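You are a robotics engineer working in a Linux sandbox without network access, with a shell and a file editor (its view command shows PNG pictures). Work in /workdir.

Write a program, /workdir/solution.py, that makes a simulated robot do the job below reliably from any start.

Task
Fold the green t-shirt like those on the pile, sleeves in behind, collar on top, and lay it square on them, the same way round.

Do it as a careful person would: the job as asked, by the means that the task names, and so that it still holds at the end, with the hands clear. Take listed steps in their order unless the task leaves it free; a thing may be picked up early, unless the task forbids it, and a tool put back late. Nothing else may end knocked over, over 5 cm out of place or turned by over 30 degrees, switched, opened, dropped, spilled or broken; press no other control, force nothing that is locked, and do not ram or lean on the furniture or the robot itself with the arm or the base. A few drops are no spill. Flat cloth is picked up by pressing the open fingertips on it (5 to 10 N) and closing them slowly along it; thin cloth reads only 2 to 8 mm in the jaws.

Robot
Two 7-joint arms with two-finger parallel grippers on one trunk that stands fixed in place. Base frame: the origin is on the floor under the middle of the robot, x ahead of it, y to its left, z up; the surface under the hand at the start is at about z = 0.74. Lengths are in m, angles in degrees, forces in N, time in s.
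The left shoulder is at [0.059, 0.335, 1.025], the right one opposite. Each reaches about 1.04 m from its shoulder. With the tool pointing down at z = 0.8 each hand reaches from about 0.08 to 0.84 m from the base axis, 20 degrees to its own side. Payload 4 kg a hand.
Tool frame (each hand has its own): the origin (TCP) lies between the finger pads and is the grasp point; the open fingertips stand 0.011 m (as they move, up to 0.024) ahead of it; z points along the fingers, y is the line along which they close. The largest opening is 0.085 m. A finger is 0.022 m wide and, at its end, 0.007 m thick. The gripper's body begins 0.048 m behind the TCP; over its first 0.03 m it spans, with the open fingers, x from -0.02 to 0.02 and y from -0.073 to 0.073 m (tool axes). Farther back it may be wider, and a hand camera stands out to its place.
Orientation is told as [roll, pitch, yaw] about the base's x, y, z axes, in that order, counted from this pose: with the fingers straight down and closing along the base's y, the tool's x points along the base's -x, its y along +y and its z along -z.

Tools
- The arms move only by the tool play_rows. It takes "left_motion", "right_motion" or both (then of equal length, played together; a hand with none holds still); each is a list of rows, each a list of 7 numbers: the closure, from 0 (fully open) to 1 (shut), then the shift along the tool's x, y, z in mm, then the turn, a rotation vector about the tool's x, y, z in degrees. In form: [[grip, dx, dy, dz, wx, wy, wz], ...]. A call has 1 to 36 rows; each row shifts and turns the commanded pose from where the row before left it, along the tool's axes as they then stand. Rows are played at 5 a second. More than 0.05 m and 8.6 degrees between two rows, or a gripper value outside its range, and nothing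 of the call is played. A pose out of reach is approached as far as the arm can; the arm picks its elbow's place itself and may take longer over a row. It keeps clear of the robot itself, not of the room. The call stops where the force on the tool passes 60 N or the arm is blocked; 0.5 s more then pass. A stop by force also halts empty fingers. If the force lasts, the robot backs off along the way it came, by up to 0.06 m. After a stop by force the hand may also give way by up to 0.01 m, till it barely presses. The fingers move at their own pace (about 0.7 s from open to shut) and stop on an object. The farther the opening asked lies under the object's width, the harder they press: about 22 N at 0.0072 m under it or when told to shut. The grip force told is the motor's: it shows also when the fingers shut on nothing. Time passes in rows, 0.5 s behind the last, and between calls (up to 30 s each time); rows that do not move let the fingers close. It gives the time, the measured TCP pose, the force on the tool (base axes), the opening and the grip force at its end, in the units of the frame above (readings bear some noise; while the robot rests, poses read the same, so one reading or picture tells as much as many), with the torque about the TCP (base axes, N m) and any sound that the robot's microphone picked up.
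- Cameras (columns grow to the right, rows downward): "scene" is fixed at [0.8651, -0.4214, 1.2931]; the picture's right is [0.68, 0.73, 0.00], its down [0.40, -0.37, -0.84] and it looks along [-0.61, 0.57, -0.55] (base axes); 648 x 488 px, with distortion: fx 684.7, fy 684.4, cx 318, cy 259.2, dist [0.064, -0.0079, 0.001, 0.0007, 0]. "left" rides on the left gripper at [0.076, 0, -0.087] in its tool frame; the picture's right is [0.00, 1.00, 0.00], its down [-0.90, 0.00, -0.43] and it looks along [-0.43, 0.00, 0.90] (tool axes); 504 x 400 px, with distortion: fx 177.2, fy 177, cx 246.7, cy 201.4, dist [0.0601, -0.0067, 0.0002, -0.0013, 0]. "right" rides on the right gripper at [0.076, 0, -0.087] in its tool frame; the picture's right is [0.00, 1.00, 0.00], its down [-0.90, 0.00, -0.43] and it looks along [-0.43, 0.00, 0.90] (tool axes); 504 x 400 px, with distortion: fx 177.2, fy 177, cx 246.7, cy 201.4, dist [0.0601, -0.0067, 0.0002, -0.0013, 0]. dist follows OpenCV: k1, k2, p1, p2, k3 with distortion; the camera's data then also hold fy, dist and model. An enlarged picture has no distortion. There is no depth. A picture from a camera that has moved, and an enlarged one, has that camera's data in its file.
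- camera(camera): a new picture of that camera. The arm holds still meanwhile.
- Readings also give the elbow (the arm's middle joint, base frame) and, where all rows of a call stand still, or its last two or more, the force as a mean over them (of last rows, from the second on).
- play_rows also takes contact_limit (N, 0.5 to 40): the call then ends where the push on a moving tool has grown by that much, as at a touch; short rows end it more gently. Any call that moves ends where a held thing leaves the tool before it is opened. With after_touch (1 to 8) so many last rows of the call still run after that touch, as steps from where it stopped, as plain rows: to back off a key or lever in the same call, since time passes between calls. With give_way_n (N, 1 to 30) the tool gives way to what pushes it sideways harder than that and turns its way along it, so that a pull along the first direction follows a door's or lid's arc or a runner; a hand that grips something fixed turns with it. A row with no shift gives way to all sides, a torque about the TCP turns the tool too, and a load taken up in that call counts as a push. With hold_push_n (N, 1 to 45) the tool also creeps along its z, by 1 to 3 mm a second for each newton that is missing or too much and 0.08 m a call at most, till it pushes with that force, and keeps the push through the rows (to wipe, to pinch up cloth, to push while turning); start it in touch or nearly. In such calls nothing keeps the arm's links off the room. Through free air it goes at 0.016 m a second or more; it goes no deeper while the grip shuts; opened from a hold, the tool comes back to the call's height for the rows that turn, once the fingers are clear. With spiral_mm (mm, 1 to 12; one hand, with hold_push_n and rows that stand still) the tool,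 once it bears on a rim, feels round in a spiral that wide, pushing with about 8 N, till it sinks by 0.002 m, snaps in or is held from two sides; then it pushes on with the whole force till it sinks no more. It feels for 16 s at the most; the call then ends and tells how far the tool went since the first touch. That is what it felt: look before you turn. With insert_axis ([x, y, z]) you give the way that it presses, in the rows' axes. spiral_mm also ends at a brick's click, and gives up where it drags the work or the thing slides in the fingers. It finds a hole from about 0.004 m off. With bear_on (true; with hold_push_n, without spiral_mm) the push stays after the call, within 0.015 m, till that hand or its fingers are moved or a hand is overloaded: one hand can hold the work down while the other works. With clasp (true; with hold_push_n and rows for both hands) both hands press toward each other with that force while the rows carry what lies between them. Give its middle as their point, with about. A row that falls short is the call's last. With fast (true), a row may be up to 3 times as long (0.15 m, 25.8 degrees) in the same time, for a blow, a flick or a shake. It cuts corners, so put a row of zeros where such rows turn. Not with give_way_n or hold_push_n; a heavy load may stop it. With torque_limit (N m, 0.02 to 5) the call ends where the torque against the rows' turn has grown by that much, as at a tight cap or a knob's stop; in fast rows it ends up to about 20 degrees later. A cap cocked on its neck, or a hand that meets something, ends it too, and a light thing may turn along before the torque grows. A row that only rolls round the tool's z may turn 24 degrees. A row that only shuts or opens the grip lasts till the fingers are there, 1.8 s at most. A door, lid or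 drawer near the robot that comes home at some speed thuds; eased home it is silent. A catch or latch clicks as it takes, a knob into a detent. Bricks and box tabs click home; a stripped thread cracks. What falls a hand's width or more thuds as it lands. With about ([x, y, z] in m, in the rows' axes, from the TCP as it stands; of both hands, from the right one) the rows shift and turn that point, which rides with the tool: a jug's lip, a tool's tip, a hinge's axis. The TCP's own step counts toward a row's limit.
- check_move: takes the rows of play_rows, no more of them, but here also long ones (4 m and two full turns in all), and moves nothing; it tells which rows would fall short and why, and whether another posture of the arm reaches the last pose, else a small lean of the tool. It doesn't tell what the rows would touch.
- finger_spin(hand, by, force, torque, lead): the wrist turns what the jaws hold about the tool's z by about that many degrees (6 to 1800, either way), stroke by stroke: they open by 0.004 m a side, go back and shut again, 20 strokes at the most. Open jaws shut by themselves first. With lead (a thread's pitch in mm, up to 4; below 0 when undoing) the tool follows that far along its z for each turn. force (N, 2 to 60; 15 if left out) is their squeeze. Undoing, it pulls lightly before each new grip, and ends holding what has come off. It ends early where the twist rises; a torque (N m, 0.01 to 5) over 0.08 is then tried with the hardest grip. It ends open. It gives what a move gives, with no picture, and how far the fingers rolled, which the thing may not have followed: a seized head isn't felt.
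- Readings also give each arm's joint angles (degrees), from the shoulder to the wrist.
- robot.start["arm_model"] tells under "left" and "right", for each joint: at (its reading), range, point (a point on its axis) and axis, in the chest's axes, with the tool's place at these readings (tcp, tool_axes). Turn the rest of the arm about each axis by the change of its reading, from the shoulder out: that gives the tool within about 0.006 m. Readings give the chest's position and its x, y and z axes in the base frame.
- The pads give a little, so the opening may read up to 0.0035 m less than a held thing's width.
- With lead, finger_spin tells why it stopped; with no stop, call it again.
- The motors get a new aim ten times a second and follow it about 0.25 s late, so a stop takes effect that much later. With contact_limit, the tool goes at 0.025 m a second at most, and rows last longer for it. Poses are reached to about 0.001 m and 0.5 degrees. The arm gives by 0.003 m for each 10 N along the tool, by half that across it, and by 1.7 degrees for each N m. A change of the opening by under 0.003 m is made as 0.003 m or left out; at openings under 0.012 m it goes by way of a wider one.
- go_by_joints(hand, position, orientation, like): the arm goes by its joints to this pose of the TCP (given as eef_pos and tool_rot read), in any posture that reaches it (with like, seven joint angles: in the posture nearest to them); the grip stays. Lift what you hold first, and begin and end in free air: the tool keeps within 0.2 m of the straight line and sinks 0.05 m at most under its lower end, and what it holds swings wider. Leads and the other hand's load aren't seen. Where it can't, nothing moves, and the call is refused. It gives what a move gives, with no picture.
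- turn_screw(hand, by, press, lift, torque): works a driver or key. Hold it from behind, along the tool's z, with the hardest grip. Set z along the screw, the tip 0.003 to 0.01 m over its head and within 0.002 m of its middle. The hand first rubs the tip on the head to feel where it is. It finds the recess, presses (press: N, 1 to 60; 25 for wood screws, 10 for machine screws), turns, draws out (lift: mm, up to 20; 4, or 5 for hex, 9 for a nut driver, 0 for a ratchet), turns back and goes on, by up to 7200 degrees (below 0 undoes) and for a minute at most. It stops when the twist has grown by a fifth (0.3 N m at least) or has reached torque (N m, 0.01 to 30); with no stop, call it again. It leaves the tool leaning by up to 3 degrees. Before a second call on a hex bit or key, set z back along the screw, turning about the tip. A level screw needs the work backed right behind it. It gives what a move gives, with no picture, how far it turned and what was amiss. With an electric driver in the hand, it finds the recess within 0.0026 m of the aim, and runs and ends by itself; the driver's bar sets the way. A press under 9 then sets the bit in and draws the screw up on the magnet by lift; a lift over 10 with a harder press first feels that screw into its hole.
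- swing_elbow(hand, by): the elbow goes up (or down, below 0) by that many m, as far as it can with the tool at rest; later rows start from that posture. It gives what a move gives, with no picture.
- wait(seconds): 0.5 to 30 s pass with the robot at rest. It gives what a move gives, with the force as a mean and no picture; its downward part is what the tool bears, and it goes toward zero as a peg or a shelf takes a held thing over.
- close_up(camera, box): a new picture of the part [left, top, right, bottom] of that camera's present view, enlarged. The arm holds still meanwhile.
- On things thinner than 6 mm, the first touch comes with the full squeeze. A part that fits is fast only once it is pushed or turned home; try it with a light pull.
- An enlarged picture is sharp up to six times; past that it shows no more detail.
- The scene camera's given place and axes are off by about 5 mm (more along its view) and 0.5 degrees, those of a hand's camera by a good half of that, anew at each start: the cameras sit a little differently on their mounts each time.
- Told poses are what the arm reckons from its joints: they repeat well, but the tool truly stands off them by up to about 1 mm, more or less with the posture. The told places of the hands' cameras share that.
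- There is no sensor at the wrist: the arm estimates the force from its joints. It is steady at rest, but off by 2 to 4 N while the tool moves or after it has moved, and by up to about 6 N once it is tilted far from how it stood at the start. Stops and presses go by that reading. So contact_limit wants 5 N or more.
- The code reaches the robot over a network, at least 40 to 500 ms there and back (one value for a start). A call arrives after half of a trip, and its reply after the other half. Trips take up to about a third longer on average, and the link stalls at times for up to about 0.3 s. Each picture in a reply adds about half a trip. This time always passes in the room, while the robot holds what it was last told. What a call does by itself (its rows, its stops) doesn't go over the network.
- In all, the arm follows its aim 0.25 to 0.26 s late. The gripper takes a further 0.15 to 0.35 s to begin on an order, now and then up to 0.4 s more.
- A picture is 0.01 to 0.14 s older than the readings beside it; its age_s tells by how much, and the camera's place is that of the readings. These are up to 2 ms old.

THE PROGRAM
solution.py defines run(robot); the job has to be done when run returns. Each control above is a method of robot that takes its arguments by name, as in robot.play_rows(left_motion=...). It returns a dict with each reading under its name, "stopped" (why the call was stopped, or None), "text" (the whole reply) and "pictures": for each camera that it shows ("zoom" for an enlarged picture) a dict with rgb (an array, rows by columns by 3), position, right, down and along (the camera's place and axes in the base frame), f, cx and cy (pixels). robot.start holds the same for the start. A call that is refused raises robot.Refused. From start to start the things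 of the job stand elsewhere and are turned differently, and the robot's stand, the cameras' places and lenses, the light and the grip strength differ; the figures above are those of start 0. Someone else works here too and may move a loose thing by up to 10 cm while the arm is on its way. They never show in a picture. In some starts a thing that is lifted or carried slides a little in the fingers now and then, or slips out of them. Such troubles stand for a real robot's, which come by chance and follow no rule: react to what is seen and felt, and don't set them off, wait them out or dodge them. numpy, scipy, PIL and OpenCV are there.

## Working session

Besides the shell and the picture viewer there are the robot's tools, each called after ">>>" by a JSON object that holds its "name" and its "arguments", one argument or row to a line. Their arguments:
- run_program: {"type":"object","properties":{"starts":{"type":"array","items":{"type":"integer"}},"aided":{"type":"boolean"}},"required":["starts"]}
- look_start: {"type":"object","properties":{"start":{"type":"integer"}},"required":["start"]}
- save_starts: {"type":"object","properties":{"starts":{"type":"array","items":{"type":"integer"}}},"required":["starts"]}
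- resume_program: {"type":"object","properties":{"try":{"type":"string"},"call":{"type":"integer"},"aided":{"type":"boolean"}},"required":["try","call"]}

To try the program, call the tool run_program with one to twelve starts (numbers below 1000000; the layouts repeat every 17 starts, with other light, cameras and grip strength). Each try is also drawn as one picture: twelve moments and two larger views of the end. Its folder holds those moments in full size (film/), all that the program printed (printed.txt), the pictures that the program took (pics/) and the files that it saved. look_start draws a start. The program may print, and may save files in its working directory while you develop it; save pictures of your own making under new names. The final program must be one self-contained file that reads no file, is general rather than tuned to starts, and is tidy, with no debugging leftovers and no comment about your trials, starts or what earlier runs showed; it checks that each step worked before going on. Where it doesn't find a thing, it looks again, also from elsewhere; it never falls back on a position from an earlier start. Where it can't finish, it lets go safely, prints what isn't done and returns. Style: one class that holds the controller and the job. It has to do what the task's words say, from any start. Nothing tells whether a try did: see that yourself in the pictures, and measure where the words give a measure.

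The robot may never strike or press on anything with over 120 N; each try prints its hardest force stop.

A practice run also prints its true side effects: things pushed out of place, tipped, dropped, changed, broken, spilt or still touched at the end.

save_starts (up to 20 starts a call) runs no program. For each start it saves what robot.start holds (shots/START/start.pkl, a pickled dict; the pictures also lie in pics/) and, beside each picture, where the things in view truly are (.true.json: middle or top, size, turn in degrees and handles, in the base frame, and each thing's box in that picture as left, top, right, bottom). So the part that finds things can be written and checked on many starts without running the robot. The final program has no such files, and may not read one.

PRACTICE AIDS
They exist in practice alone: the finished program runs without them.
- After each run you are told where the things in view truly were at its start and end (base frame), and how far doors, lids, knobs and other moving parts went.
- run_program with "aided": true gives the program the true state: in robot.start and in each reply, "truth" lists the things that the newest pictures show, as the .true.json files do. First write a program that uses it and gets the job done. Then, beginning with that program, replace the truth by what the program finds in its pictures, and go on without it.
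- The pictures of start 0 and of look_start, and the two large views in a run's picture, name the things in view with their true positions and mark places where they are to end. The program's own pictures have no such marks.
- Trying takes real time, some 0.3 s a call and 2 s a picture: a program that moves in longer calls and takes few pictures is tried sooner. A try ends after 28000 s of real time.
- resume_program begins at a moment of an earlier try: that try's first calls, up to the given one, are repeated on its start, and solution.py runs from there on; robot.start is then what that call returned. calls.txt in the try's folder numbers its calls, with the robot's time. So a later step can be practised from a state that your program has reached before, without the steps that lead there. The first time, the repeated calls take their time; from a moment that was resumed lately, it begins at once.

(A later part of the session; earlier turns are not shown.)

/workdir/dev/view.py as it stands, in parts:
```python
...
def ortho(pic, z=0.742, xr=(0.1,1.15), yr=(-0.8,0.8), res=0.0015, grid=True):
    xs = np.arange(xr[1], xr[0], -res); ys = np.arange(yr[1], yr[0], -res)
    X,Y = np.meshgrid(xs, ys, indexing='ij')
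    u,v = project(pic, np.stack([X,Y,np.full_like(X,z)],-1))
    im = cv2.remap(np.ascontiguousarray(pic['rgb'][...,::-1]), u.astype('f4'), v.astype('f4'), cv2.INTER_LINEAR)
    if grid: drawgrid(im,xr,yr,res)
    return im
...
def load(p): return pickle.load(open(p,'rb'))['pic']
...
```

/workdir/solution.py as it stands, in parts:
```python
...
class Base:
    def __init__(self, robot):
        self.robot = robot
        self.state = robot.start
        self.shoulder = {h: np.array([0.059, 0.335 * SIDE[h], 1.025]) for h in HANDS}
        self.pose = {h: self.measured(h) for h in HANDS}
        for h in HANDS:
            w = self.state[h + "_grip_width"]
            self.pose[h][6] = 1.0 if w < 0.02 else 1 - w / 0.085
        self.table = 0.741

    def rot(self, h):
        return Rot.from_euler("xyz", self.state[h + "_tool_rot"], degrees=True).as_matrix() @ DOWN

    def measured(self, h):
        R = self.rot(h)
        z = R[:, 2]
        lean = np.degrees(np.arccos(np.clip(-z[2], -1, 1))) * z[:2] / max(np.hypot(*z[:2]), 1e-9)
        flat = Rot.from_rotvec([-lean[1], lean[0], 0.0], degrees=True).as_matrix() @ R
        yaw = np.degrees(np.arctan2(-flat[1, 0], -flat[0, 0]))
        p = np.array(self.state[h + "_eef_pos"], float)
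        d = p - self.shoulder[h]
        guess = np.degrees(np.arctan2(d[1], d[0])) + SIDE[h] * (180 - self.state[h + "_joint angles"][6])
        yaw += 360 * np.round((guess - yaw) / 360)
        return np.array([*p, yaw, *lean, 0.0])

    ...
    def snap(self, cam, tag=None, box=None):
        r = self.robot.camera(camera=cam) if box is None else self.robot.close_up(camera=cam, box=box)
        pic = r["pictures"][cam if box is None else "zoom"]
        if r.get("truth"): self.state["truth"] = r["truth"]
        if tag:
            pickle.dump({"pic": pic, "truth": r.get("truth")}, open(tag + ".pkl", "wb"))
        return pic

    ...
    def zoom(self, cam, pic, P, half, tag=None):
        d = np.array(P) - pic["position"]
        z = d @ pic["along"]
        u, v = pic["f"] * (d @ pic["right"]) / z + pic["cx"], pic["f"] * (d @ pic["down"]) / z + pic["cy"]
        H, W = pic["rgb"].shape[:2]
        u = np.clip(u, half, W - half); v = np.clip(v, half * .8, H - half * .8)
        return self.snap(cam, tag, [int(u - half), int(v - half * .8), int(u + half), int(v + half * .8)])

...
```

View /workdir/pics/o.png

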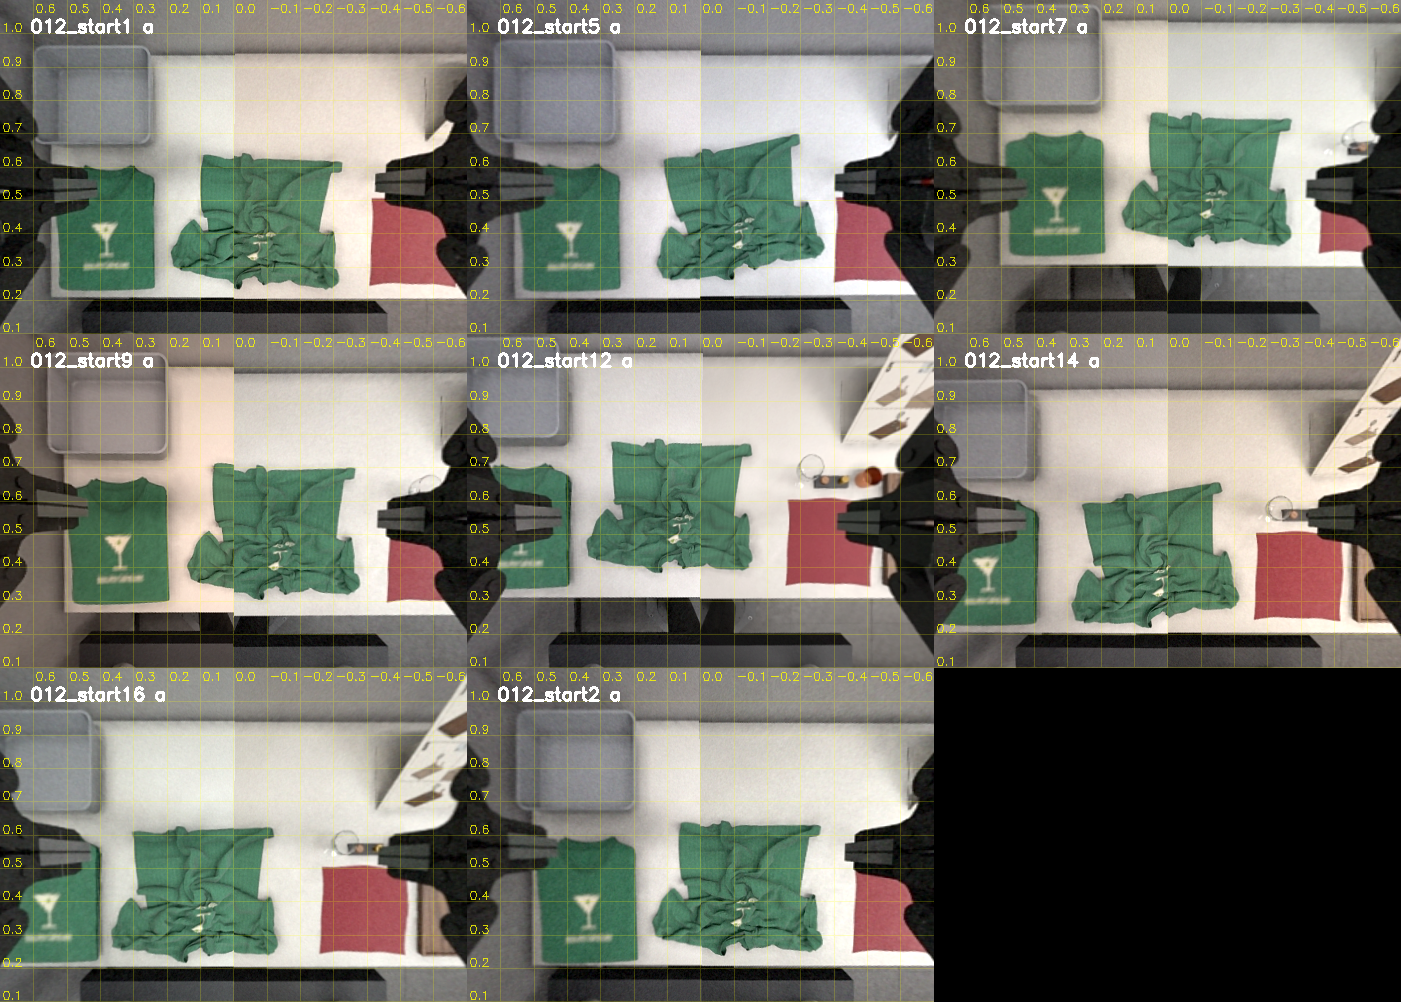

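```bash
cd /workdir && cat > /tmp/c.py <<'EOF'
import numpy as np, itertools
def unit(d): return np.array([np.cos(np.radians(d)),np.sin(np.radians(d))])
def arm(side,tip,lean,az,sw):
    S=np.array([.059,.335*side,1.025]); t=np.radians(lean)
    z=np.r_[np.sin(t)*unit(az),-np.cos(t)]
    W=np.array(tip)-0.334*z; d=W-S; n=np.linalg.norm(d)
    if n>0.725 or n<0.25: return None
    u=d/n; a=(0.421**2-0.314**2+n*n)/(2*n); r=np.sqrt(0.421**2-a*a)
    up=np.array([0,0,1.])-u*u[2]; up/=np.linalg.norm(up); out=np.cross(up,u)*side
    E=S+a*u+r*(np.cos(np.radians(sw))*up+np.sin(np.radians(sw))*out)
    f=(W-E)/0.314
    if f@z<np.cos(np.radians(115)): return None
    return np.array([S,E,W,tip])
s=np.linspace(0,1,15)[:,None]
def pts(c): return np.vstack([c[i]+s*(c[i+1]-c[i]) for i in range(3)])
def cl(a,b): return np.linalg.norm(pts(a)[:,None]-pts(b)[None],axis=-1).min()
# far hand = left (side +1); the right fold is its mirror with yc -> -yc
for x0 in (0.25,0.29):
  for yc in (-0.066,0.0,0.066,0.14):
    row=[]
    for naz in (0,20,35,50):
      best=(0,)
      for nl in (0,10,20,30,40,50):
        for nsw in (0,30):
          N=arm(-1,[x0+0.115,yc+0.275,0.745],nl,naz,nsw)
          if N is None: continue
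          for fl,faz,sw in itertools.product((35,45,55),(0,-20),(0,40,80)):
            F=arm(1,[x0+0.63,yc+0.225,0.745],fl,faz,sw)
            if F is None: continue
            c=cl(N,F)
            if c>best[0]: best=(round(c,3),nl,nsw,fl,faz,sw)
      row.append((naz,)+tuple(float(v) if i==0 else v for i,v in enumerate(best)))
    print(x0,yc,row)
EOF
python3 /tmp/c.py
```

```text
0.25 -0.066 [(0, 0.235, 0, 30, 55, -20, 80), (20, 0.235, 0, 30, 55, -20, 80), (35, 0.296, 50, 30, 55, -20, 80), (50, 0.337, 50, 0, 45, -20, 40)]
0.25 0.0 [(0, 0.207, 0, 30, 55, -20, 80), (20, 0.207, 0, 30, 55, -20, 80), (35, 0.237, 50, 30, 55, -20, 80), (50, 0.295, 50, 30, 55, -20, 80)]
0.25 0.066 [(0, 0.15, 10, 0, 55, -20, 80), (20, 0.165, 10, 30, 55, -20, 80), (35, 0.183, 50, 0, 45, -20, 40), (50, 0.246, 50, 0, 55, -20, 80)]
0.25 0.14 [(0, 0.0), (20, 0.087, 50, 30, 55, -20, 40), (35, 0.137, 20, 30, 55, -20, 80), (50, 0.193, 50, 0, 55, -20, 80)]
0.29 -0.066 [(0, 0.219, 10, 30, 55, -20, 80), (20, 0.245, 50, 30, 55, -20, 80), (35, 0.308, 50, 0, 55, -20, 80), (50, 0.338, 50, 30, 45, -20, 40)]
0.29 0.0 [(0, 0.205, 0, 30, 55, -20, 80), (20, 0.205, 0, 30, 55, -20, 80), (35, 0.254, 50, 30, 55, -20, 80), (50, 0.303, 50, 30, 55, -20, 40)]
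0.29 0.066 [(0, 0.126, 20, 30, 55, -20, 80), (20, 0.171, 10, 30, 55, -20, 80), (35, 0.203, 50, 0, 55, -20, 80), (50, 0.264, 50, 0, 55, -20, 80)]
0.29 0.14 [(0, 0.0), (20, 0.102, 50, 30, 55, -20, 40), (35, 0.151, 50, 0, 55, -20, 80), (50, 0.213, 50, 30, 55, -20, 80)]
```

```bash
cd /workdir && cat > /tmp/v.py <<'EOF'
import sys; sys.path.insert(0,'/workdir/dev')
from view import *
ims=[]
for s in (7,2,9):
    d=pickle.load(open(f'runs/012_start{s}/b_left.pkl','rb')); pic=d['pic']
    tr=d['truth']; tr=tr['things'] if isinstance(tr,dict) else tr
    ps=sorted([t for t in tr if 'folded' in t['name']],key=lambda t:-t['centre'][2])
    c=ps[0]['centre']; xr=(c[0]-.24,c[0]+.25); yr=(c[1]-.19,c[1]+.19); res=0.0008
    im=ortho(pic,0.777,xr,yr,res,False); im=np.clip(im*(230/np.percentile(im,95)),0,255).astype('u1')
    for t,col in zip(ps,((0,0,255),(255,0,0))):
        a=np.radians(t['yaw']); u=np.array([np.cos(a),np.sin(a)]); v=np.array([-u[1],u[0]])
        P=[np.array(t['centre'][:2])+i*u*t['size'][0]/2+j*v*t['size'][1]/2 for i,j in((1,1),(1,-1),(-1,-1),(-1,1))]
        cv2.polylines(im,[np.array([[(yr[1]-p[1])/res,(xr[1]-p[0])/res] for p in P]).astype('i4')],True,col,1)
        print(s,t)
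    ims.append(im[:600,:470])
cv2.imwrite('/workdir/pics/o.png',np.hstack(ims))
EOF
python3 /tmp/v.py
```

```text
7 {'name': 'folded green t-shirt', 'centre': [0.523, 0.326, 0.769], 'size': [0.286, 0.372, 0.02], 'yaw': -89.0, 'tilt': 0, 'foot_top_z': [0.76, 0.779]}
7 {'name': 'folded green t-shirt', 'centre': [0.541, 0.331, 0.749], 'size': [0.286, 0.372, 0.02], 'yaw': -91.0, 'tilt': 0, 'foot_top_z': [0.736, 0.762]}
2 {'name': 'folded green t-shirt', 'centre': [0.409, 0.329, 0.769], 'size': [0.286, 0.372, 0.02], 'yaw': -88.0, 'tilt': 0, 'foot_top_z': [0.76, 0.779]}
2 {'name': 'folded green t-shirt', 'centre': [0.425, 0.336, 0.749], 'size': [0.286, 0.372, 0.02], 'yaw': -90.0, 'tilt': 0, 'foot_top_z': [0.736, 0.762]}
9 {'name': 'folded green t-shirt', 'centre': [0.475, 0.332, 0.769], 'size': [0.286, 0.372, 0.02], 'yaw': -88.0, 'tilt': 0, 'foot_top_z': [0.76, 0.779]}
9 {'name': 'folded green t-shirt', 'centre': [0.491, 0.338, 0.749], 'size': [0.286, 0.372, 0.02], 'yaw': -90.0, 'tilt': 0, 'foot_top_z': [0.736, 0.762]}
```

View /workdir/pics/o.png

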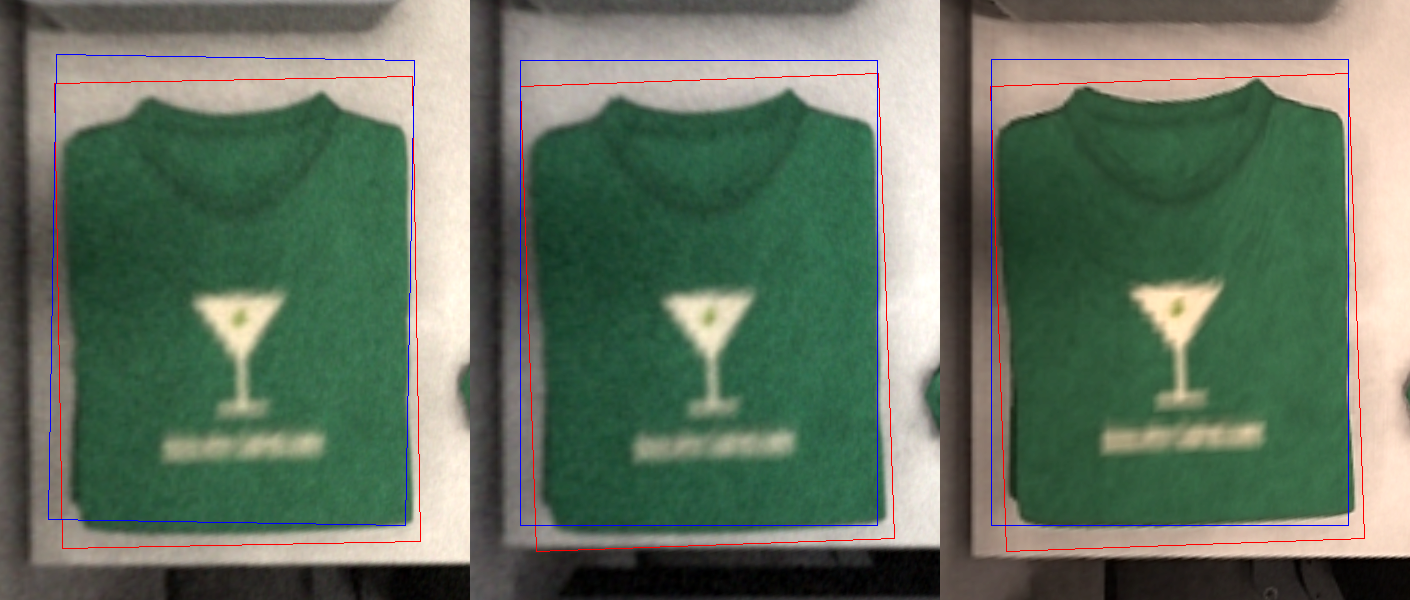

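```bash
cd /workdir && cat > src/main.py <<'EOF'
"""Fold a t-shirt with two arms and lay it square on the pile.

The shirt is hung from its hem corners and turned half round in two quarter turns, spread out
face down, folded at both sides and at the hem, and turned over on to the pile by its last fold.
"""
import cv2
import numpy as np
from scipy.spatial.transform import Rotation

HANDS = ("left", "right")
SIDE = {"left": 1.0, "right": -1.0}
SHOULDER = {hand: np.array([0.059, 0.335 * SIDE[hand], 1.025]) for hand in HANDS}
UPPER_ARM, FOREARM, WRIST_TO_TIP, TCP_TO_TIP = 0.421, 0.314, 0.334, 0.024
TOOL_DOWN = np.diag([-1.0, 1.0, -1.0])
FULL_OPENING = 0.085

TABLE = 0.74
LOOK_HEIGHT = 1.146
CELL = 0.002
GRID_X, GRID_Y = np.meshgrid(np.arange(0.1, 1.1, CELL), np.arange(-0.7, 0.8, CELL), indexing="ij")

SHIRT_LENGTH, HEM_SPAN, SLEEVE_SPAN = 0.645, 0.455, 0.58


class ShirtFolder:
    """A pose is [x, y, z, yaw, lean_x, lean_y, grip]: the place of the shut fingertips, the turn
    about the vertical, the way and the degrees that the tool points off the vertical, the closure.
    A step that goes wrong raises RuntimeError."""

    def __init__(self, robot):
        self.robot = robot
        self.state = robot.start
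        self.aim = {hand: self.measured(hand) for hand in HANDS}

    # ------------------------------------------------------------------ geometry

    @staticmethod
    def unit(degrees):
        return np.array([np.cos(np.radians(degrees)), np.sin(np.radians(degrees))])

    @staticmethod
    def bearing(vector):
        return np.degrees(np.arctan2(vector[1], vector[0]))

    @staticmethod
    def wrapped(degrees, period=360):
        return (degrees + period / 2) % period - period / 2

    @staticmethod
    def axes(pose):
        lean = Rotation.from_rotvec([pose[5], -pose[4], 0.0], degrees=True)
        return (lean * Rotation.from_euler("z", pose[3], degrees=True)).as_matrix() @ TOOL_DOWN

    # ------------------------------------------------------------------ arms

    def tool(self, hand):
        turn = Rotation.from_euler("xyz", self.state[hand + "_tool_rot"], degrees=True)
        return np.array(self.state[hand + "_eef_pos"], float), turn.as_matrix() @ TOOL_DOWN

    def measured(self, hand):
        tcp, axes = self.tool(hand)
        along = axes[:, 2]
        lean = np.degrees(np.arccos(np.clip(-along[2], -1, 1))) * self.unit(self.bearing(along))
        upright = Rotation.from_rotvec([-lean[1], lean[0], 0.0], degrees=True).as_matrix() @ axes
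        by_joints = self.bearing(tcp - SHOULDER[hand]) + SIDE[hand] * (180 - self.state[hand + "_joint angles"][6])
        yaw = by_joints + self.wrapped(self.bearing(-upright[:, 0]) - by_joints)
        opening = self.state[hand + "_grip_width"]
        return np.array([*(tcp + TCP_TO_TIP * along), yaw, *lean, 1.0 if opening < 0.02 else self.closure(opening)])

    @staticmethod
    def closure(opening):
        return max(0.0, 1 - opening / FULL_OPENING)

    def pose(self, hand, xy, z, yaw=None, lean=(0, 0), grip=None):
        now = self.aim[hand]
        return np.array([xy[0], xy[1], z, now[3] if yaw is None else yaw, *lean, now[6] if grip is None else grip])

    def within_reach(self, hand, pose, toward=None):
        """The pose with as much more lean as the arm needs to get there."""
        way = self.unit(self.bearing(pose[:3] - SHOULDER[hand]) if toward is None else toward)
        leans = pose[4:6] + np.arange(0, 90.0, 0.5)[:, None] * way
        tilt = np.radians(np.linalg.norm(leans, axis=1, keepdims=True)) + 1e-9
        along = np.hstack([np.radians(leans) / tilt * np.sin(tilt), -np.cos(tilt)])
        wrist = pose[:3] - WRIST_TO_TIP * along - SHOULDER[hand]
        span = np.linalg.norm(wrist, axis=1)
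        bend = np.arccos(np.clip((FOREARM ** 2 + span ** 2 - UPPER_ARM ** 2) / (2 * FOREARM * span), -1, 1))
        rise = np.arcsin(wrist[:, 2] / span) - bend
        level = wrist[:, :2] / np.linalg.norm(wrist[:, :2], axis=1, keepdims=True)
        forearm = np.column_stack([level * np.cos(rise)[:, None], np.sin(rise)])
        wrist_angle = np.degrees(np.arccos(np.clip((forearm * along).sum(axis=1), -1, 1)))
        miss = np.maximum(span - 0.718, 0) + np.maximum(wrist_angle - 100, 0) / 200
        return np.array([*pose[:4], *leans[np.argmin(miss)], pose[6]])

    def track(self, start, goal, step, least):
        """Evenly spaced poses from start to goal, as few as the limits of a row allow."""
        shares = np.linspace(0, 1, 25)
        dense = {hand: np.array([self.within_reach(hand, start[hand] + share * (goal[hand] - start[hand]))
                                 for share in shares]) for hand in goal}
        effort = np.full(len(shares) - 1, 1e-6)
        for poses in dense.values():
            change = np.diff(poses, axis=0)
            effort = np.maximum(effort, np.linalg.norm(change[:, :3], axis=1) / step)
            effort = np.maximum(effort, np.linalg.norm(change[:, 3:6], axis=1) / 8.0)
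        spent = np.r_[0, np.cumsum(effort)]
        marks = np.linspace(0, spent[-1], max(least, int(np.ceil(spent[-1]))) + 1)[1:]
        return [{hand: np.array([np.interp(mark, spent, column) for column in dense[hand].T]) for hand in goal}
                for mark in marks]

    def rows(self, hand, poses):
        tcp, axes = self.tool(hand)
        rows = []
        for pose in poses:
            wanted = self.axes(pose)
            shift = axes.T @ (pose[:3] - TCP_TO_TIP * wanted[:, 2] - tcp)
            turn = Rotation.from_matrix(axes.T @ wanted).as_rotvec(degrees=True)
            shift *= 0.0495 / max(np.linalg.norm(shift), 0.0495)
            turn *= 8.5 / max(np.linalg.norm(turn), 8.5)
            rows.append([float(np.clip(pose[6], 0, 1)), *(1000 * shift).tolist(), *turn.tolist()])
            tcp, axes = tcp + axes @ shift, axes @ Rotation.from_rotvec(turn, degrees=True).as_matrix()
        return rows

    def move(self, *ways, **options):
        """Go through the ways. Each holds a pose per hand, and maybe 'step' (m a row) or 'rows'."""
        hands = [hand for hand in HANDS if any(hand in way for way in ways)]
        goal = {hand: self.aim[hand] for hand in hands}
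        path = []
        for way in ways:
            start, goal = goal, {hand: way.get(hand, goal[hand]) for hand in hands}
            path += self.track(start, goal, way.get("step", 0.045), way.get("rows", 1))
        for first in range(0, len(path), 36):
            part = path[first:first + 36]
            motions = {hand + "_motion": self.rows(hand, [poses[hand] for poses in part]) for hand in hands}
            self.state = self.robot.play_rows(**motions, **options)
            short = max(np.linalg.norm(self.measured(hand)[:3] - part[-1][hand][:3]) for hand in hands)
            if options or self.state["stopped"] or short > 0.02:
                for hand in hands:
                    self.aim[hand] = np.r_[self.measured(hand)[:6], part[-1][hand][6]]
                if not options:
                    raise RuntimeError(self.state["stopped"] or "an arm fell short of its way")
                return
        self.aim.update(goal)

    def shifted(self, hands, by=(0, 0, 0), grip=None, **pace):
        """A way that takes the hands on by the same shift."""
        way = {hand: self.aim[hand] + np.r_[by, 0, 0, 0, 0] for hand in hands}
        if grip is not None:
            for pose in way.values():
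                pose[6] = grip
        return {**way, **pace}

    def pair(self, centre, z, turn, span, yaws, **pace):
        """A way with the hands a span apart, their line turned from the left-right one."""
        half = self.unit(90 + turn) * span / 2
        return {**{hand: self.pose(hand, np.add(centre, SIDE[hand] * half), z, yaws[hand] + turn) for hand in HANDS},
                **pace}

    # ------------------------------------------------------------------ handling cloth

    def grasp(self, hand, xy, closing, opening, lean=0.0, yaw=None):
        """The pose with both open fingertips on the table round xy, closing along that bearing."""
        outward = self.bearing(xy - SHOULDER[hand][:2])
        toward = outward + self.wrapped(closing + 90 - outward, 180)
        camera_up = toward + 180 * SIDE[hand]
        yaw = camera_up if yaw is None else yaw + self.wrapped(camera_up - yaw, 180)
        pose = self.pose(hand, xy, TABLE, yaw, lean * self.unit(toward), self.closure(opening))
        pose = self.within_reach(hand, pose, toward)
        tilt = np.radians(np.linalg.norm(pose[4:6]))
        pose[:3] += 0.010 * np.r_[np.sin(tilt) * self.unit(toward), np.sin(tilt)]
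        return pose

    @staticmethod
    def above(grasps, height, **pace):
        return {**{hand: pose + [0, 0, height, 0, 0, 0, 0] for hand, pose in grasps.items()}, **pace}

    def pinch(self, grasps, sweeps=None, clearance=0.006):
        """Press the open fingertips on the cloth and close them, shifting each hand by its sweep."""
        self.move(self.above(grasps, 0.05), self.above(grasps, clearance, step=0.025))
        shut = self.shifted(grasps, grip=1.0, rows=3)
        for hand, sweep in (sweeps or {}).items():
            shut[hand][:2] += sweep
        self.move(self.shifted(grasps, rows=3), shut, hold_push_n=7)
        self.check_hold(grasps)

    def check_hold(self, hands):
        for hand in hands:
            if self.state[hand + "_grip_width"] < 0.001:
                raise RuntimeError(f"the {hand} hand holds no cloth")

    def let_go(self, hands=HANDS, onward=(0, 0)):
        grip = self.closure(0.035)
        self.move(self.shifted(hands, grip=grip), self.shifted(hands, (*onward, 0.01), grip, step=0.015),
                  self.shifted(hands, (*onward, 0.08), grip, step=0.03))

    def turn_flap(self, marks, outward, twists, leans, rise):
        """Carry the pinched flap over the fold line, which passes through each hand's mark."""
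        start = {hand: self.aim[hand] for hand in marks}
        ways = []
        for share in np.linspace(0, 1, 11)[1:]:
            done = (1 - np.cos(np.pi * share)) / 2
            way = {"step": 0.035}
            for hand, pose in start.items():
                radius = (pose[:2] - marks[hand]) @ outward
                lean = pose[4:6] + done * (leans[hand] - pose[4:6])
                way[hand] = self.pose(hand, pose[:2] - 2 * radius * done * outward,
                                      pose[2] + rise * share + 0.65 * radius * np.sin(np.pi * share),
                                      pose[3] + twists[hand] * done, lean)
            ways.append(way)
        self.move(*ways)
        self.check_hold(marks)
        self.let_go(marks, -0.025 * outward)

    # ------------------------------------------------------------------ eyes

    def picture(self, hand):
        return self.robot.camera(camera=hand)["pictures"][hand]

    @staticmethod
    def top_view(pictures, z):
        """The plane at height z seen from above, in colours relative to the table's white.
        Each cell comes from the nearest camera that sees it past the fingers; unseen ones are 0."""
        view = np.zeros(GRID_X.shape + (3,), np.float32)
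        nearest = np.full(GRID_X.shape, np.inf)
        for picture in pictures:
            rgb = cv2.GaussianBlur(np.asarray(picture["rgb"], np.float32), (0, 0), 0.8)
            brightness = rgb.sum(axis=2)
            rgb /= np.median(rgb[brightness >= np.percentile(brightness, 85)], axis=0)
            rays = np.dstack([GRID_X, GRID_Y, np.full_like(GRID_X, z)]) - picture["position"]
            depth = np.maximum(rays @ picture["along"], 1e-3)
            x, y = rays @ picture["right"] / depth, rays @ picture["down"] / depth
            k1, k2, p1, p2, k3 = picture.get("dist", np.zeros(5))
            r2 = np.minimum(x * x + y * y, 4.0)
            scale = 1 + k1 * r2 + k2 * r2 ** 2 + k3 * r2 ** 3
            across = picture["f"] * (x * scale + 2 * p1 * x * y + p2 * (r2 + 2 * x * x))
            down = picture.get("fy", picture["f"]) * (y * scale + p1 * (r2 + 2 * y * y) + 2 * p2 * x * y)
            column, row = across + picture["cx"], down + picture["cy"]
            seen = (column > 1) & (column < rgb.shape[1] - 2) & (row > 1) & (row < rgb.shape[0] - 2)
            seen &= (r2 < 3.6) & (down < 0.6 * np.abs(across))
            distance = np.where(seen, np.linalg.norm(rays[..., :2], axis=2), np.inf)
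            better = distance < nearest
            view[better] = cv2.remap(rgb, column.astype(np.float32), row.astype(np.float32), cv2.INTER_LINEAR)[better]
            nearest[better] = distance[better]
        return view

    @staticmethod
    def green(view):
        red, green, blue = np.moveaxis(view, 2, 0)
        mask = (green - red > 0.09 * (green + red + 0.25)) & (green > blue) & (green > 0.12)
        return cv2.morphologyEx(mask.astype(np.uint8), cv2.MORPH_OPEN, np.ones((3, 3), np.uint8))

    def garments(self, view):
        """The filled masks of the green things in view."""
        mask = cv2.morphologyEx(self.green(view), cv2.MORPH_CLOSE, np.ones((3, 3), np.uint8))
        contours, _ = cv2.findContours(mask, cv2.RETR_EXTERNAL, cv2.CHAIN_APPROX_NONE)
        return [cv2.drawContours(np.zeros_like(mask), [contour], 0, 1, -1) > 0
                for contour in contours if cv2.contourArea(contour) * CELL ** 2 > 0.008]

    def garment_at(self, view, xy):
        """The mask of the green thing that lies most about that place."""
        near = np.hypot(GRID_X - xy[0], GRID_Y - xy[1]) < 0.2
        found = [mask for mask in self.garments(view) if (mask & near).any()]
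        if not found:
            raise RuntimeError("no shirt in sight")
        return max(found, key=lambda mask: (mask & near).sum())

    @staticmethod
    def points(mask):
        return np.column_stack([GRID_X[mask], GRID_Y[mask]])

    @staticmethod
    def corner(points, direction):
        """The tip of the shape in that direction."""
        reach = points @ (np.asarray(direction) / np.linalg.norm(direction))
        return points[reach > reach.max() - 0.002].mean(axis=0)

    def sides(self, points, first, last):
        """A long shape's middle line (a point on it, its direction) and width between two values of x."""
        xs = np.arange(first, last, 0.01)
        slices = [points[np.abs(points[:, 0] - x) < CELL, 1] for x in xs]
        if len(xs) < 3 or min(map(len, slices)) == 0:
            raise RuntimeError("the shirt has not the shape it should have")
        left, right = np.array([[ys.max(), ys.min()] for ys in slices]).T
        slope, offset = np.polyfit(xs, (left + right) / 2, 1)
        along = self.unit(self.bearing((1, slope)))
        return np.array([xs.mean(), offset + slope * xs.mean()]), along, np.median(left - right) * along[0] + CELL

    def survey(self, xy, z=TABLE + 0.006):
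        """A top view from both hands, to either side of that place."""
        self.move({hand: self.pose(hand, (xy[0], xy[1] + 0.2 * SIDE[hand]), LOOK_HEIGHT, 90 * SIDE[hand], grip=1.0)
                   for hand in HANDS})
        return self.top_view([self.picture(hand) for hand in HANDS], z)

    # ------------------------------------------------------------------ the job

    def find_things(self):
        """Find the shirt, the pile, the table's near edge and the free room beside the pile."""
        view = self.survey((0.52, 0.0))
        found = sorted(self.garments(view), key=np.count_nonzero)[-2:]
        if len(found) < 2:
            raise RuntimeError("the shirt and the pile are not both in sight")
        shirt, pile = sorted(found, key=lambda mask: GRID_Y[mask].mean())
        centre = self.points(shirt).mean(axis=0)
        self.pile_at = self.points(pile).mean(axis=0)
        covered = cv2.dilate(shirt.astype(np.uint8), np.ones((9, 9), np.uint8)) > 0
        bare = (view.min(axis=2) > 0.55) & (view.min(axis=2) > 0.8 * view.max(axis=2))
        lane = np.abs(GRID_Y[0] - centre[1]) < 0.2
        off_table = ((bare | shirt)[:, lane].mean(axis=1) < 0.5) & (GRID_X[:, 0] < centre[0])
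        edge = GRID_X[off_table, 0].max(initial=GRID_X.min())
        self.collar_x = np.clip(0.25, edge - 0.015, edge + 0.045)
        self.middle_x = max(edge + 0.26, 0.53)
        clutter = (~bare & ~covered & view.any(axis=2)).astype(np.uint8)
        clutter = cv2.morphologyEx(clutter, cv2.MORPH_OPEN, np.ones((7, 7), np.uint8)) > 0
        band = (GRID_X > self.collar_x + 0.06) & (GRID_X < self.collar_x + 0.25)
        left = np.percentile(GRID_Y[pile], 0.5)
        right = GRID_Y[clutter & band & (GRID_Y < centre[1])].max(initial=left - SLEEVE_SPAN - 0.1)
        self.room = (right, left)
        self.middle_y = min((left + right) / 2, left - SLEEVE_SPAN / 2 - 0.025)
        return self.points(shirt)

    def quarter_turn(self, shirt):
        """Hang the shirt from its hem corners and set it down with the hem toward the left."""
        corners = {hand: self.corner(shirt, (1, SIDE[hand])) for hand in HANDS}
        turn = self.bearing(corners["left"] - corners["right"]) - 90
        spots = {hand: corners[hand] - 0.014 * self.unit(turn) - 0.02 * SIDE[hand] * self.unit(turn + 90)
                 for hand in HANDS}
        yaws = {"left": 270, "right": -90}
        grasps = {hand: self.grasp(hand, spots[hand], turn, 0.045, yaw=yaws[hand]) for hand in HANDS}
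        self.move(self.above(grasps, 0.15))
        self.pinch(grasps)
        centre, top = (spots["left"] + spots["right"]) / 2, TABLE + SHIRT_LENGTH + 0.01
        x, y, span = self.middle_x, max(-0.13, self.room[0] + 0.17), HEM_SPAN - 0.02
        self.move(self.shifted(HANDS, (0, 0, 0.05), step=0.02),
                  self.pair((x + 0.03, centre[1]), 1.08, 0, span - 0.01, yaws),
                  *[self.pair((x, centre[1] + share * (y - centre[1])), top, -90 * share, span, yaws)
                    for share in np.linspace(0, 1, 7)])
        self.check_hold(HANDS)
        self.move(*[self.pair((x, y + shift), TABLE + height, -90, span, yaws)
                    for shift, height in ((-0.03, 0.55), (0.0, 0.2), (0.18, 0.025), (0.21, 0.012))])
        self.let_go()
        return x, y + 0.1

    def spread(self, heap):
        """Take the hem corners with the other hands, turn on, and lay the shirt out with its collar near."""
        corners = {"left": self.corner(heap, (-0.7, 1)), "right": self.corner(heap, (0.7, 1))}
        grasps = {"left": self.grasp("left", corners["left"] + (0.016, -0.014), 30, 0.045, yaw=300),
                  "right": self.grasp("right", corners["right"] + (-0.016, -0.014), 145, 0.045)}
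        yaws = {hand: grasps[hand][3] - 90 for hand in HANDS}
        self.move({"left": self.pose("left", (grasps["left"][0], grasps["left"][1] + 0.1), 0.95, 200),
                   "right": self.pose("right", (0.65, grasps["right"][1] - 0.2), 0.95, -120)}, self.above(grasps, 0.1))
        self.pinch(grasps)
        centre, top = (corners["left"] + corners["right"]) / 2, TABLE + SHIRT_LENGTH + 0.015
        high, start = np.array([centre[0] - 0.01, centre[1] - 0.15]), np.array([self.collar_x + 0.02, self.middle_y])
        self.move(self.shifted(HANDS, (0, 0, 0.05), step=0.02), self.pair(high, 1.08, 90, HEM_SPAN - 0.01, yaws),
                  *[self.pair(high + share * (start + (0.05, 0) - high), top, 90 - 90 * share, HEM_SPAN - 0.01, yaws)
                    for share in np.linspace(0, 1, 7)],
                  self.pair(start, top, 0, HEM_SPAN, yaws, rows=4))
        self.check_hold(HANDS)
        self.move(*[self.pair(start + (ahead, 0), TABLE + height, 0, HEM_SPAN, yaws)
                    for ahead, height in ((0.0, 0.6), (0.31, 0.3), (0.57, 0.04), (0.615, 0.015))])
        self.check_hold(HANDS)
        self.let_go()

    def measure_spread(self, shirt):
        """The middle line and the places to pinch on the shirt that lies open."""
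        collar = shirt[:, 0].min()
        middle, along, width = self.sides(shirt, collar + 0.3, collar + 0.56)
        across = np.array([-along[1], along[0]])
        shoulders = shirt[shirt[:, 0] < collar + 0.25]
        return {"middle": middle, "along": along, "across": across, "width": width,
                "hem": {hand: self.corner(shirt, along + SIDE[hand] * across) for hand in HANDS},
                "sleeve": {hand: self.corner(shoulders, SIDE[hand] * across - 0.45 * along) for hand in HANDS}}

    def fold_side(self, far, shape, width):
        """Fold the side of the hand `far` in: that hand takes the hem corner, the other the sleeve."""
        near, side = HANDS[far == "left"], SIDE[far]
        along, outward = shape["along"], side * shape["across"]
        askew = 50 * side
        closing = {far: self.bearing(outward), near: self.bearing(outward) + askew}
        edge = shape["hem"][far] + (shape["width"] / 2 - (shape["hem"][far] - shape["middle"]) @ outward) * outward
        held = {far: edge - 0.022 * along - 0.022 * outward, near: shape["sleeve"][far] + 0.016 * along - 0.026 * outward}
        sweeps = {hand: -0.018 * self.unit(closing[hand]) for hand in HANDS}
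        grasps = {hand: self.grasp(hand, held[hand] - sweeps[hand], closing[hand], 0.036, lean=50 * (hand == near))
                  for hand in HANDS}
        waiting = grasps[near] + np.r_[-0.35 * outward, 0.12, 0, 0, 0, 0]
        self.move({**self.above(grasps, 0.1), near: waiting}, self.above(grasps, 0.08))
        self.pinch(grasps, sweeps)
        marks = {far: shape["middle"] + (width / 2 + 0.004) * outward, near: shape["middle"] + (width / 2 + 0.008) * outward}
        leans = {far: grasps[far][4:6], near: grasps[near][4:6] / 2}
        self.turn_flap(marks, outward, {far: 0, near: -2 * askew}, leans, 0.012)
        self.move({far: self.pose(far, (0.7, self.middle_y + 0.2 * side), 0.95),
                   near: self.pose(near, (0.42, self.middle_y - 0.15 * side), 0.9)})

    def fold_hem(self, strip, length):
        """Fold the hem of the narrow strip up toward the collar."""
        collar = strip[:, 0].min()
        middle, along, _ = self.sides(strip, collar + 0.08, collar + 0.58)
        across = np.array([-along[1], along[0]])
        askew = {hand: 65 * SIDE[hand] for hand in HANDS}
        grasps, sweeps = {}, {}
        for hand in HANDS:
            held = self.corner(strip, along + SIDE[hand] * across) - 0.024 * along - 0.022 * SIDE[hand] * across
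            closing = self.bearing(along) + askew[hand]
            sweeps[hand] = -0.02 * self.unit(closing)
            grasps[hand] = self.grasp(hand, held - sweeps[hand], closing, 0.04)
        self.move(self.above(grasps, 0.12))
        self.pinch(grasps, sweeps, 0.01)
        mark = middle + (((strip - middle) @ along).min() + length + 0.012) * along
        self.turn_flap({hand: mark for hand in HANDS}, along, {hand: -2 * askew[hand] for hand in HANDS},
                       {hand: np.zeros(2) for hand in HANDS}, 0.018)

    def outline(self, mask):
        """A folded shirt's centre, direction, length and width."""
        points = self.points(mask)
        near, far = points[:, 0].min(), points[:, 0].max()
        middle, along, width = self.sides(points, near + 0.04, far - 0.07)
        reach = (points - middle) @ along
        near, far = np.percentile(reach, 0.5) - CELL, reach.max()
        return {"centre": middle + (near + far) / 2 * along, "along": along, "length": far - near, "width": width}

    def print_centre(self, view, mask):
        """The middle of the light print on a shirt, or None where none shows."""
        inside = cv2.erode(mask.astype(np.uint8), np.ones((15, 15), np.uint8)) > 0
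        light = inside & (view[..., 0] > 0.2 + np.median(view[mask, 0]))
        return self.points(light).mean(axis=0) if light.sum() * CELL ** 2 > 0.0005 else None

    def picture_over(self, xy):
        self.move({"left": self.pose("left", (xy[0] - 0.045, xy[1]), LOOK_HEIGHT, 180, grip=1.0)})
        return self.picture("left")

    def measure_pile(self):
        """The pile's outline, and its height from how its print shifts between two places of the camera."""
        pictures, marks = [], []
        for aside in (-0.12, 0.0):
            pictures.append(self.picture_over(self.pile_at + (0, aside)))
            view = self.top_view(pictures[-1:], TABLE)
            mask = self.garment_at(view, self.pile_at + (0, 0.05))
            self.pile_at = self.points(mask).mean(axis=0)
            marks.append(self.print_centre(view, mask))
        if marks[0] is None or marks[1] is None:
            raise RuntimeError("the top of the pile is not in sight")
        base = np.subtract(pictures[1]["position"], pictures[0]["position"])[:2]
        shift = (marks[0] - marks[1]) @ base / (base @ base)
        top = TABLE + (pictures[1]["position"][2] - TABLE) * shift / (1 + shift)
        pile = self.outline(self.garment_at(self.top_view(pictures[-1:], top - 0.006), self.pile_at))
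        return {**pile, "top": top}

    def carrying(self, centre, z, turn, **pace):
        """A way with the hands close together on the fold, leaning apart to clear each other."""
        way = self.pair(centre, z, turn, 0.14, {"left": 90, "right": -270}, **pace)
        way["left"][5] = -12 * np.clip((self.pile_at[1] - 0.08 - centre[1]) / 0.3, 0, 1)
        way["right"][5] = 20
        return way

    def stack(self, packet, pile):
        """Lift the folded shirt by its fold and lay it on the pile, collar first."""
        turn, length = self.bearing(packet["along"]), packet["length"]
        fold = packet["centre"] + (length / 2 - 0.01) * packet["along"]
        way = self.carrying(fold, TABLE + 0.003, turn)
        grasps = {hand: np.r_[way[hand][:6], self.closure(0.05)] for hand in HANDS}
        self.move({hand: grasps[hand] + [0, 0.08 * SIDE[hand], 0.15, 0, 0, 0, 0] for hand in HANDS})
        self.pinch(grasps, clearance=0.012)
        top = pile["top"]
        high = top + length + 0.03
        self.move(self.carrying(fold, TABLE + 0.05, turn, step=0.015),
                  *[self.carrying(fold - back * packet["along"], z, turn)
                    for back, z in ((0.085, TABLE + 0.22), (0.21, TABLE + 0.36), (0.21, high))])
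        self.check_hold(HANDS)
        along, turn = pile["along"], self.bearing(pile["along"])
        end = pile["centre"] - (length / 2 - 0.018) * along
        touch = end + (length + 0.01) * along
        self.move(self.carrying((touch[0] - 0.15, touch[1] - 0.22), high, turn, step=0.03),
                  self.carrying(touch - 0.02 * along, high, turn, step=0.025), self.carrying(touch, high - 0.01, turn, rows=5))
        self.check_hold(HANDS)
        self.move(self.carrying(touch, top + length - 0.025, turn, step=0.02),
                  self.carrying(end + 0.205 * along, top + 0.17, turn, step=0.03),
                  self.carrying(end + 0.055 * along, top + 0.04, turn, step=0.03),
                  self.carrying(end, top + 0.016, turn, step=0.015))
        self.let_go(onward=-0.015 * along)
        self.move({"left": self.pose("left", pile["centre"], 1.0), "right": self.pose("right", (0.45, -0.1), 1.0)})

    def look_at_shirt(self, xy=None, z=TABLE + 0.006):
        xy = (self.collar_x + 0.3, self.middle_y) if xy is None else xy
        return self.garment_at(self.survey(xy, z), xy)

    def work(self):
        shirt = self.find_things()
        heap_at = self.quarter_turn(shirt)
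        self.spread(self.points(self.look_at_shirt(heap_at)))
        for hand in HANDS:
            shape = self.measure_spread(self.points(self.look_at_shirt())) if hand == "left" else shape
            self.fold_side(hand, shape, 0.279)
            mask = self.look_at_shirt()
        self.fold_hem(self.points(mask), 0.36)
        packet = self.outline(self.look_at_shirt((self.collar_x + 0.2, self.middle_y), TABLE + 0.015))
        pile = self.measure_pile()
        self.stack(packet, pile)
        view = self.top_view([self.picture_over(pile["centre"])], pile["top"] + 0.01)
        return self.outline(self.garment_at(view, pile["centre"]))


def run(robot):
    ShirtFolder(robot).work()
EOF
cat > dev/log.py <<'EOF'


import pickle, time, traceback, functools
T0 = time.time()
LOG = open("log.txt", "w", buffering=1)
def say(*a):
    print(*a, file=LOG)
def short(v):
    if isinstance(v, dict): return {k: short(x) for k, x in v.items()}
    if isinstance(v, (np.ndarray, list, tuple)) and np.size(v) < 12: return np.round(np.asarray(v, float), 3).tolist()
    if isinstance(v, (float, np.floating)): return round(float(v), 3)
    return v if not isinstance(v, np.ndarray) else v.shape

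class Logged(ShirtFolder):
    views = 0
    calls = 0
    stage = ""
    def move(self, *ways, **options):
        import inspect
        who = inspect.stack()[1].function
        try:
            return super().move(*ways, **options)
        finally:
            s = self.state
            say("%s t=%.1f real=%.0f" % (who, s["time"], time.time() - T0), (s["stopped"] or "")[:150], [l[:200] for l in s["text"].split("\n") if "reach" in l or "sound" in l or "clear" in l] or "")
            for h in HANDS:
                m = self.measured(h)
                say("    ", h[0].upper(), np.round(m[:3], 3), np.round(m[3:6]).astype(int), "F", s[h + "_contact_force"], "w%.4f" % s[h + "_grip_width"], np.round(s[h + "_joint angles"]).astype(int))
    def picture(self, hand):
        r = self.robot.camera(camera=hand)
        if hand == "left": self.views += 1
        pickle.dump({"pic": r["pictures"][hand], "truth": r.get("truth")}, open("v%d_%s.pkl" % (self.views, hand), "wb"))
        tr = r.get("truth") or []
        self.true = {t["name"]: t for t in (tr["things"] if isinstance(tr, dict) else tr)}
        t = self.true.get("green t-shirt")
        if t and hand == "left": say("  view", self.views, "own", t["own_corners"], "neck", t["neck"], "mid", t["centre"], "top", t["top_z"])
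        return r["pictures"][hand]
for name in ("find_things", "measure_spread", "outline", "measure_pile"):
    def wrap(name):
        def f(self, *a, **k):
            r = getattr(ShirtFolder, name)(self, *a, **k)
            say("  ==", name, short(r))
            return r
        return f
    if hasattr(ShirtFolder, name): setattr(Logged, name, wrap(name))
def run(robot):
    Logged(robot).work()
EOF
cat > dev/dry.py <<'EOF'

class Dry(Logged):
    def check_hold(self, hands): pass
    def move(self, *ways, **o):
        try: Logged.move(self, *ways)
        except RuntimeError as e:
            say("!!!!", self.stage, e); print("!!", self.stage, "t=%.0f" % self.state["time"], [l[:160] for l in self.state["text"].split("\n") if "reach" in l] or e)
    def work(self):
        global TABLE
        shirt = self.find_things()
        say(self.room, self.collar_x, self.middle_x, self.middle_y)
        TABLE = 0.80
        def rect(x0, x1, y0, y1): return self.points((GRID_X > x0) & (GRID_X < x1) & (GRID_Y > y0) & (GRID_Y < y1))
        def survey(xy): self.move({hand: self.pose(hand, (xy[0], xy[1] + 0.2 * SIDE[hand]), LOOK_HEIGHT, 90 * SIDE[hand], grip=1.0) for hand in HANDS})
        global SHIRT_LENGTH
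        SHIRT_LENGTH -= 0.06
        self.stage = "quarter"; x, y = self.quarter_turn(shirt); survey((x, y))
        self.stage = "spread"; self.spread(rect(x - 0.23, x + 0.23, y - 0.1, y + 0.125))
        c, m = self.collar_x, self.middle_y
        survey((c + 0.3, m))
        shape = self.measure_spread(np.vstack([rect(c, c + 0.645, m - 0.237, m + 0.237), rect(c + 0.1, c + 0.2, m - 0.29, m + 0.29)]))
        for h in HANDS:
            self.stage = "side " + h; self.fold_side(h, shape, 0.279); survey((c + 0.3, m))
        self.stage = "hem"; self.fold_hem(rect(c, c + 0.655, m - 0.14, m + 0.14), 0.36); survey((c + 0.2, m))
        TABLE = 0.74
        pile = self.measure_pile(); pile["top"] += 0.01
        TABLE = 0.80
        self.stage = "stack"; self.stack({"centre": np.array([c + 0.18, m]), "along": np.array([1., 0]), "length": 0.36, "width": 0.28}, pile)
def run(robot):
    Dry(robot).work()
EOF
cat > /tmp/t.py <<'EOF'
import sys,pickle; sys.path.insert(0,'/workdir/src')
from main import *
class Fake(ShirtFolder):
    def __init__(self,run): self.r=run
    def survey(self,xy,z=0.746): return self.top_view([pickle.load(open(f'/workdir/runs/{self.r}/a_{h}.pkl','rb'))['pic'] for h in HANDS],z)
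for s in (1,5,7,9,12,14,16,2):
    f=Fake(f'012_start{s}'); sh=f.find_things()
    tr=pickle.load(open(f'/workdir/runs/012_start{s}/a_left.pkl','rb'))['truth']; tr=tr['things'] if isinstance(tr,dict) else tr
    t=[t for t in tr if t['name']=='green t-shirt'][0]
    print(s,np.round(f.room,3),np.round([f.collar_x,f.middle_x,f.middle_y],3),np.round(f.pile_at,3),np.round(f.corner(sh,(1,1))-t['own_corners'][1][:2],3),np.round(f.corner(sh,(1,-1))-t['own_corners'][0][:2],3))
f=Fake('006_start0'); print(f.measure_spread(f.points(f.garment_at(f.survey(0),(0.6,-0.04)))))
EOF
python3 /tmp/t.py; cat src/main.py dev/log.py dev/dry.py > solution.py
```

```text
1 [-0.412  0.24 ] [ 0.249  0.53  -0.086] [0.383 0.35 ] [ 0.004 -0.005] [0.021 0.007]
5 [-0.404  0.246] [ 0.25   0.53  -0.079] [0.38  0.353] [ 0.012 -0.006] [0.02  0.017]
7 [-0.456  0.192] [ 0.287  0.562 -0.132] [0.507 0.307] [ 0.01  -0.006] [0.022 0.008]
9 [-0.46   0.198] [ 0.25   0.53  -0.131] [0.459 0.316] [ 0.02  -0.006] [0.022 0.006]Traceback (most recent call last):
  File "/tmp/t.py", line 7, in <module>
    f=Fake(f'012_start{s}'); sh=f.find_things()
                                ~~~~~~~~~~~~~^^
  File "/workdir/src/main.py", line 299, in find_things
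    raise RuntimeError("the shirt and the pile are not both in sight")
RuntimeError: the shirt and the pile are not both in sight
```

```bash
cd /workdir && python3 - <<'EOF'
import re
s=open('src/main.py').read()
s=s.replace('''    def survey(self, xy, z=TABLE + 0.006):
        """A top view from both hands, to either side of that place."""
''','''    def survey(self, xy):
        """Pictures from both hands, high up to either side of that place."""
''')
s=s.replace('''        return self.top_view([self.picture(hand) for hand in HANDS], z)
''','''        return [self.picture(hand) for hand in HANDS]
''')
s=s.replace('''        view = self.survey((0.52, 0.0))
        found = sorted(self.garments(view), key=np.count_nonzero)[-2:]
''','''        pictures = self.survey((0.52, 0.0))
        centre = self.points(self.garment_at(self.top_view(pictures, TABLE), (0.5, 0.0))).mean(axis=0)
        view = self.top_view(pictures + [self.picture_over(centre + (0, 0.3))], TABLE + 0.006)
        found = sorted(self.garments(view), key=np.count_nonzero)[-2:]
''')
s=s.replace("return self.garment_at(self.survey(xy, z), xy)","return self.garment_at(self.top_view(self.survey(xy), z), xy)")
open('src/main.py','w').write(s)
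EOF
cat > /tmp/t.py <<'EOF'
import sys,pickle; sys.path.insert(0,'/workdir/src')
from main import *
f=ShirtFolder.__new__(ShirtFolder)
v=f.top_view([pickle.load(open(f'/workdir/runs/006_start0/a_{h}.pkl','rb'))['pic'] for h in HANDS],0.746)
print(f.measure_spread(f.points(f.garment_at(v,(0.6,-0.04)))))
EOF
python3 /tmp/t.py; cat src/main.py dev/log.py dev/dry.py > solution.py
```

```text
{'middle': array([ 0.714     , -0.04225926]), 'along': array([0.99994678, 0.01031691]), 'across': array([-0.01031691,  0.99994678]), 'width': np.float64(0.46997509269146764), 'hem': {'left': array([0.9185, 0.196 ]), 'right': array([ 0.94566667, -0.269     ])}, 'sleeve': {'left': array([0.38475, 0.24825]), 'right': array([ 0.3988, -0.3292])}}
```

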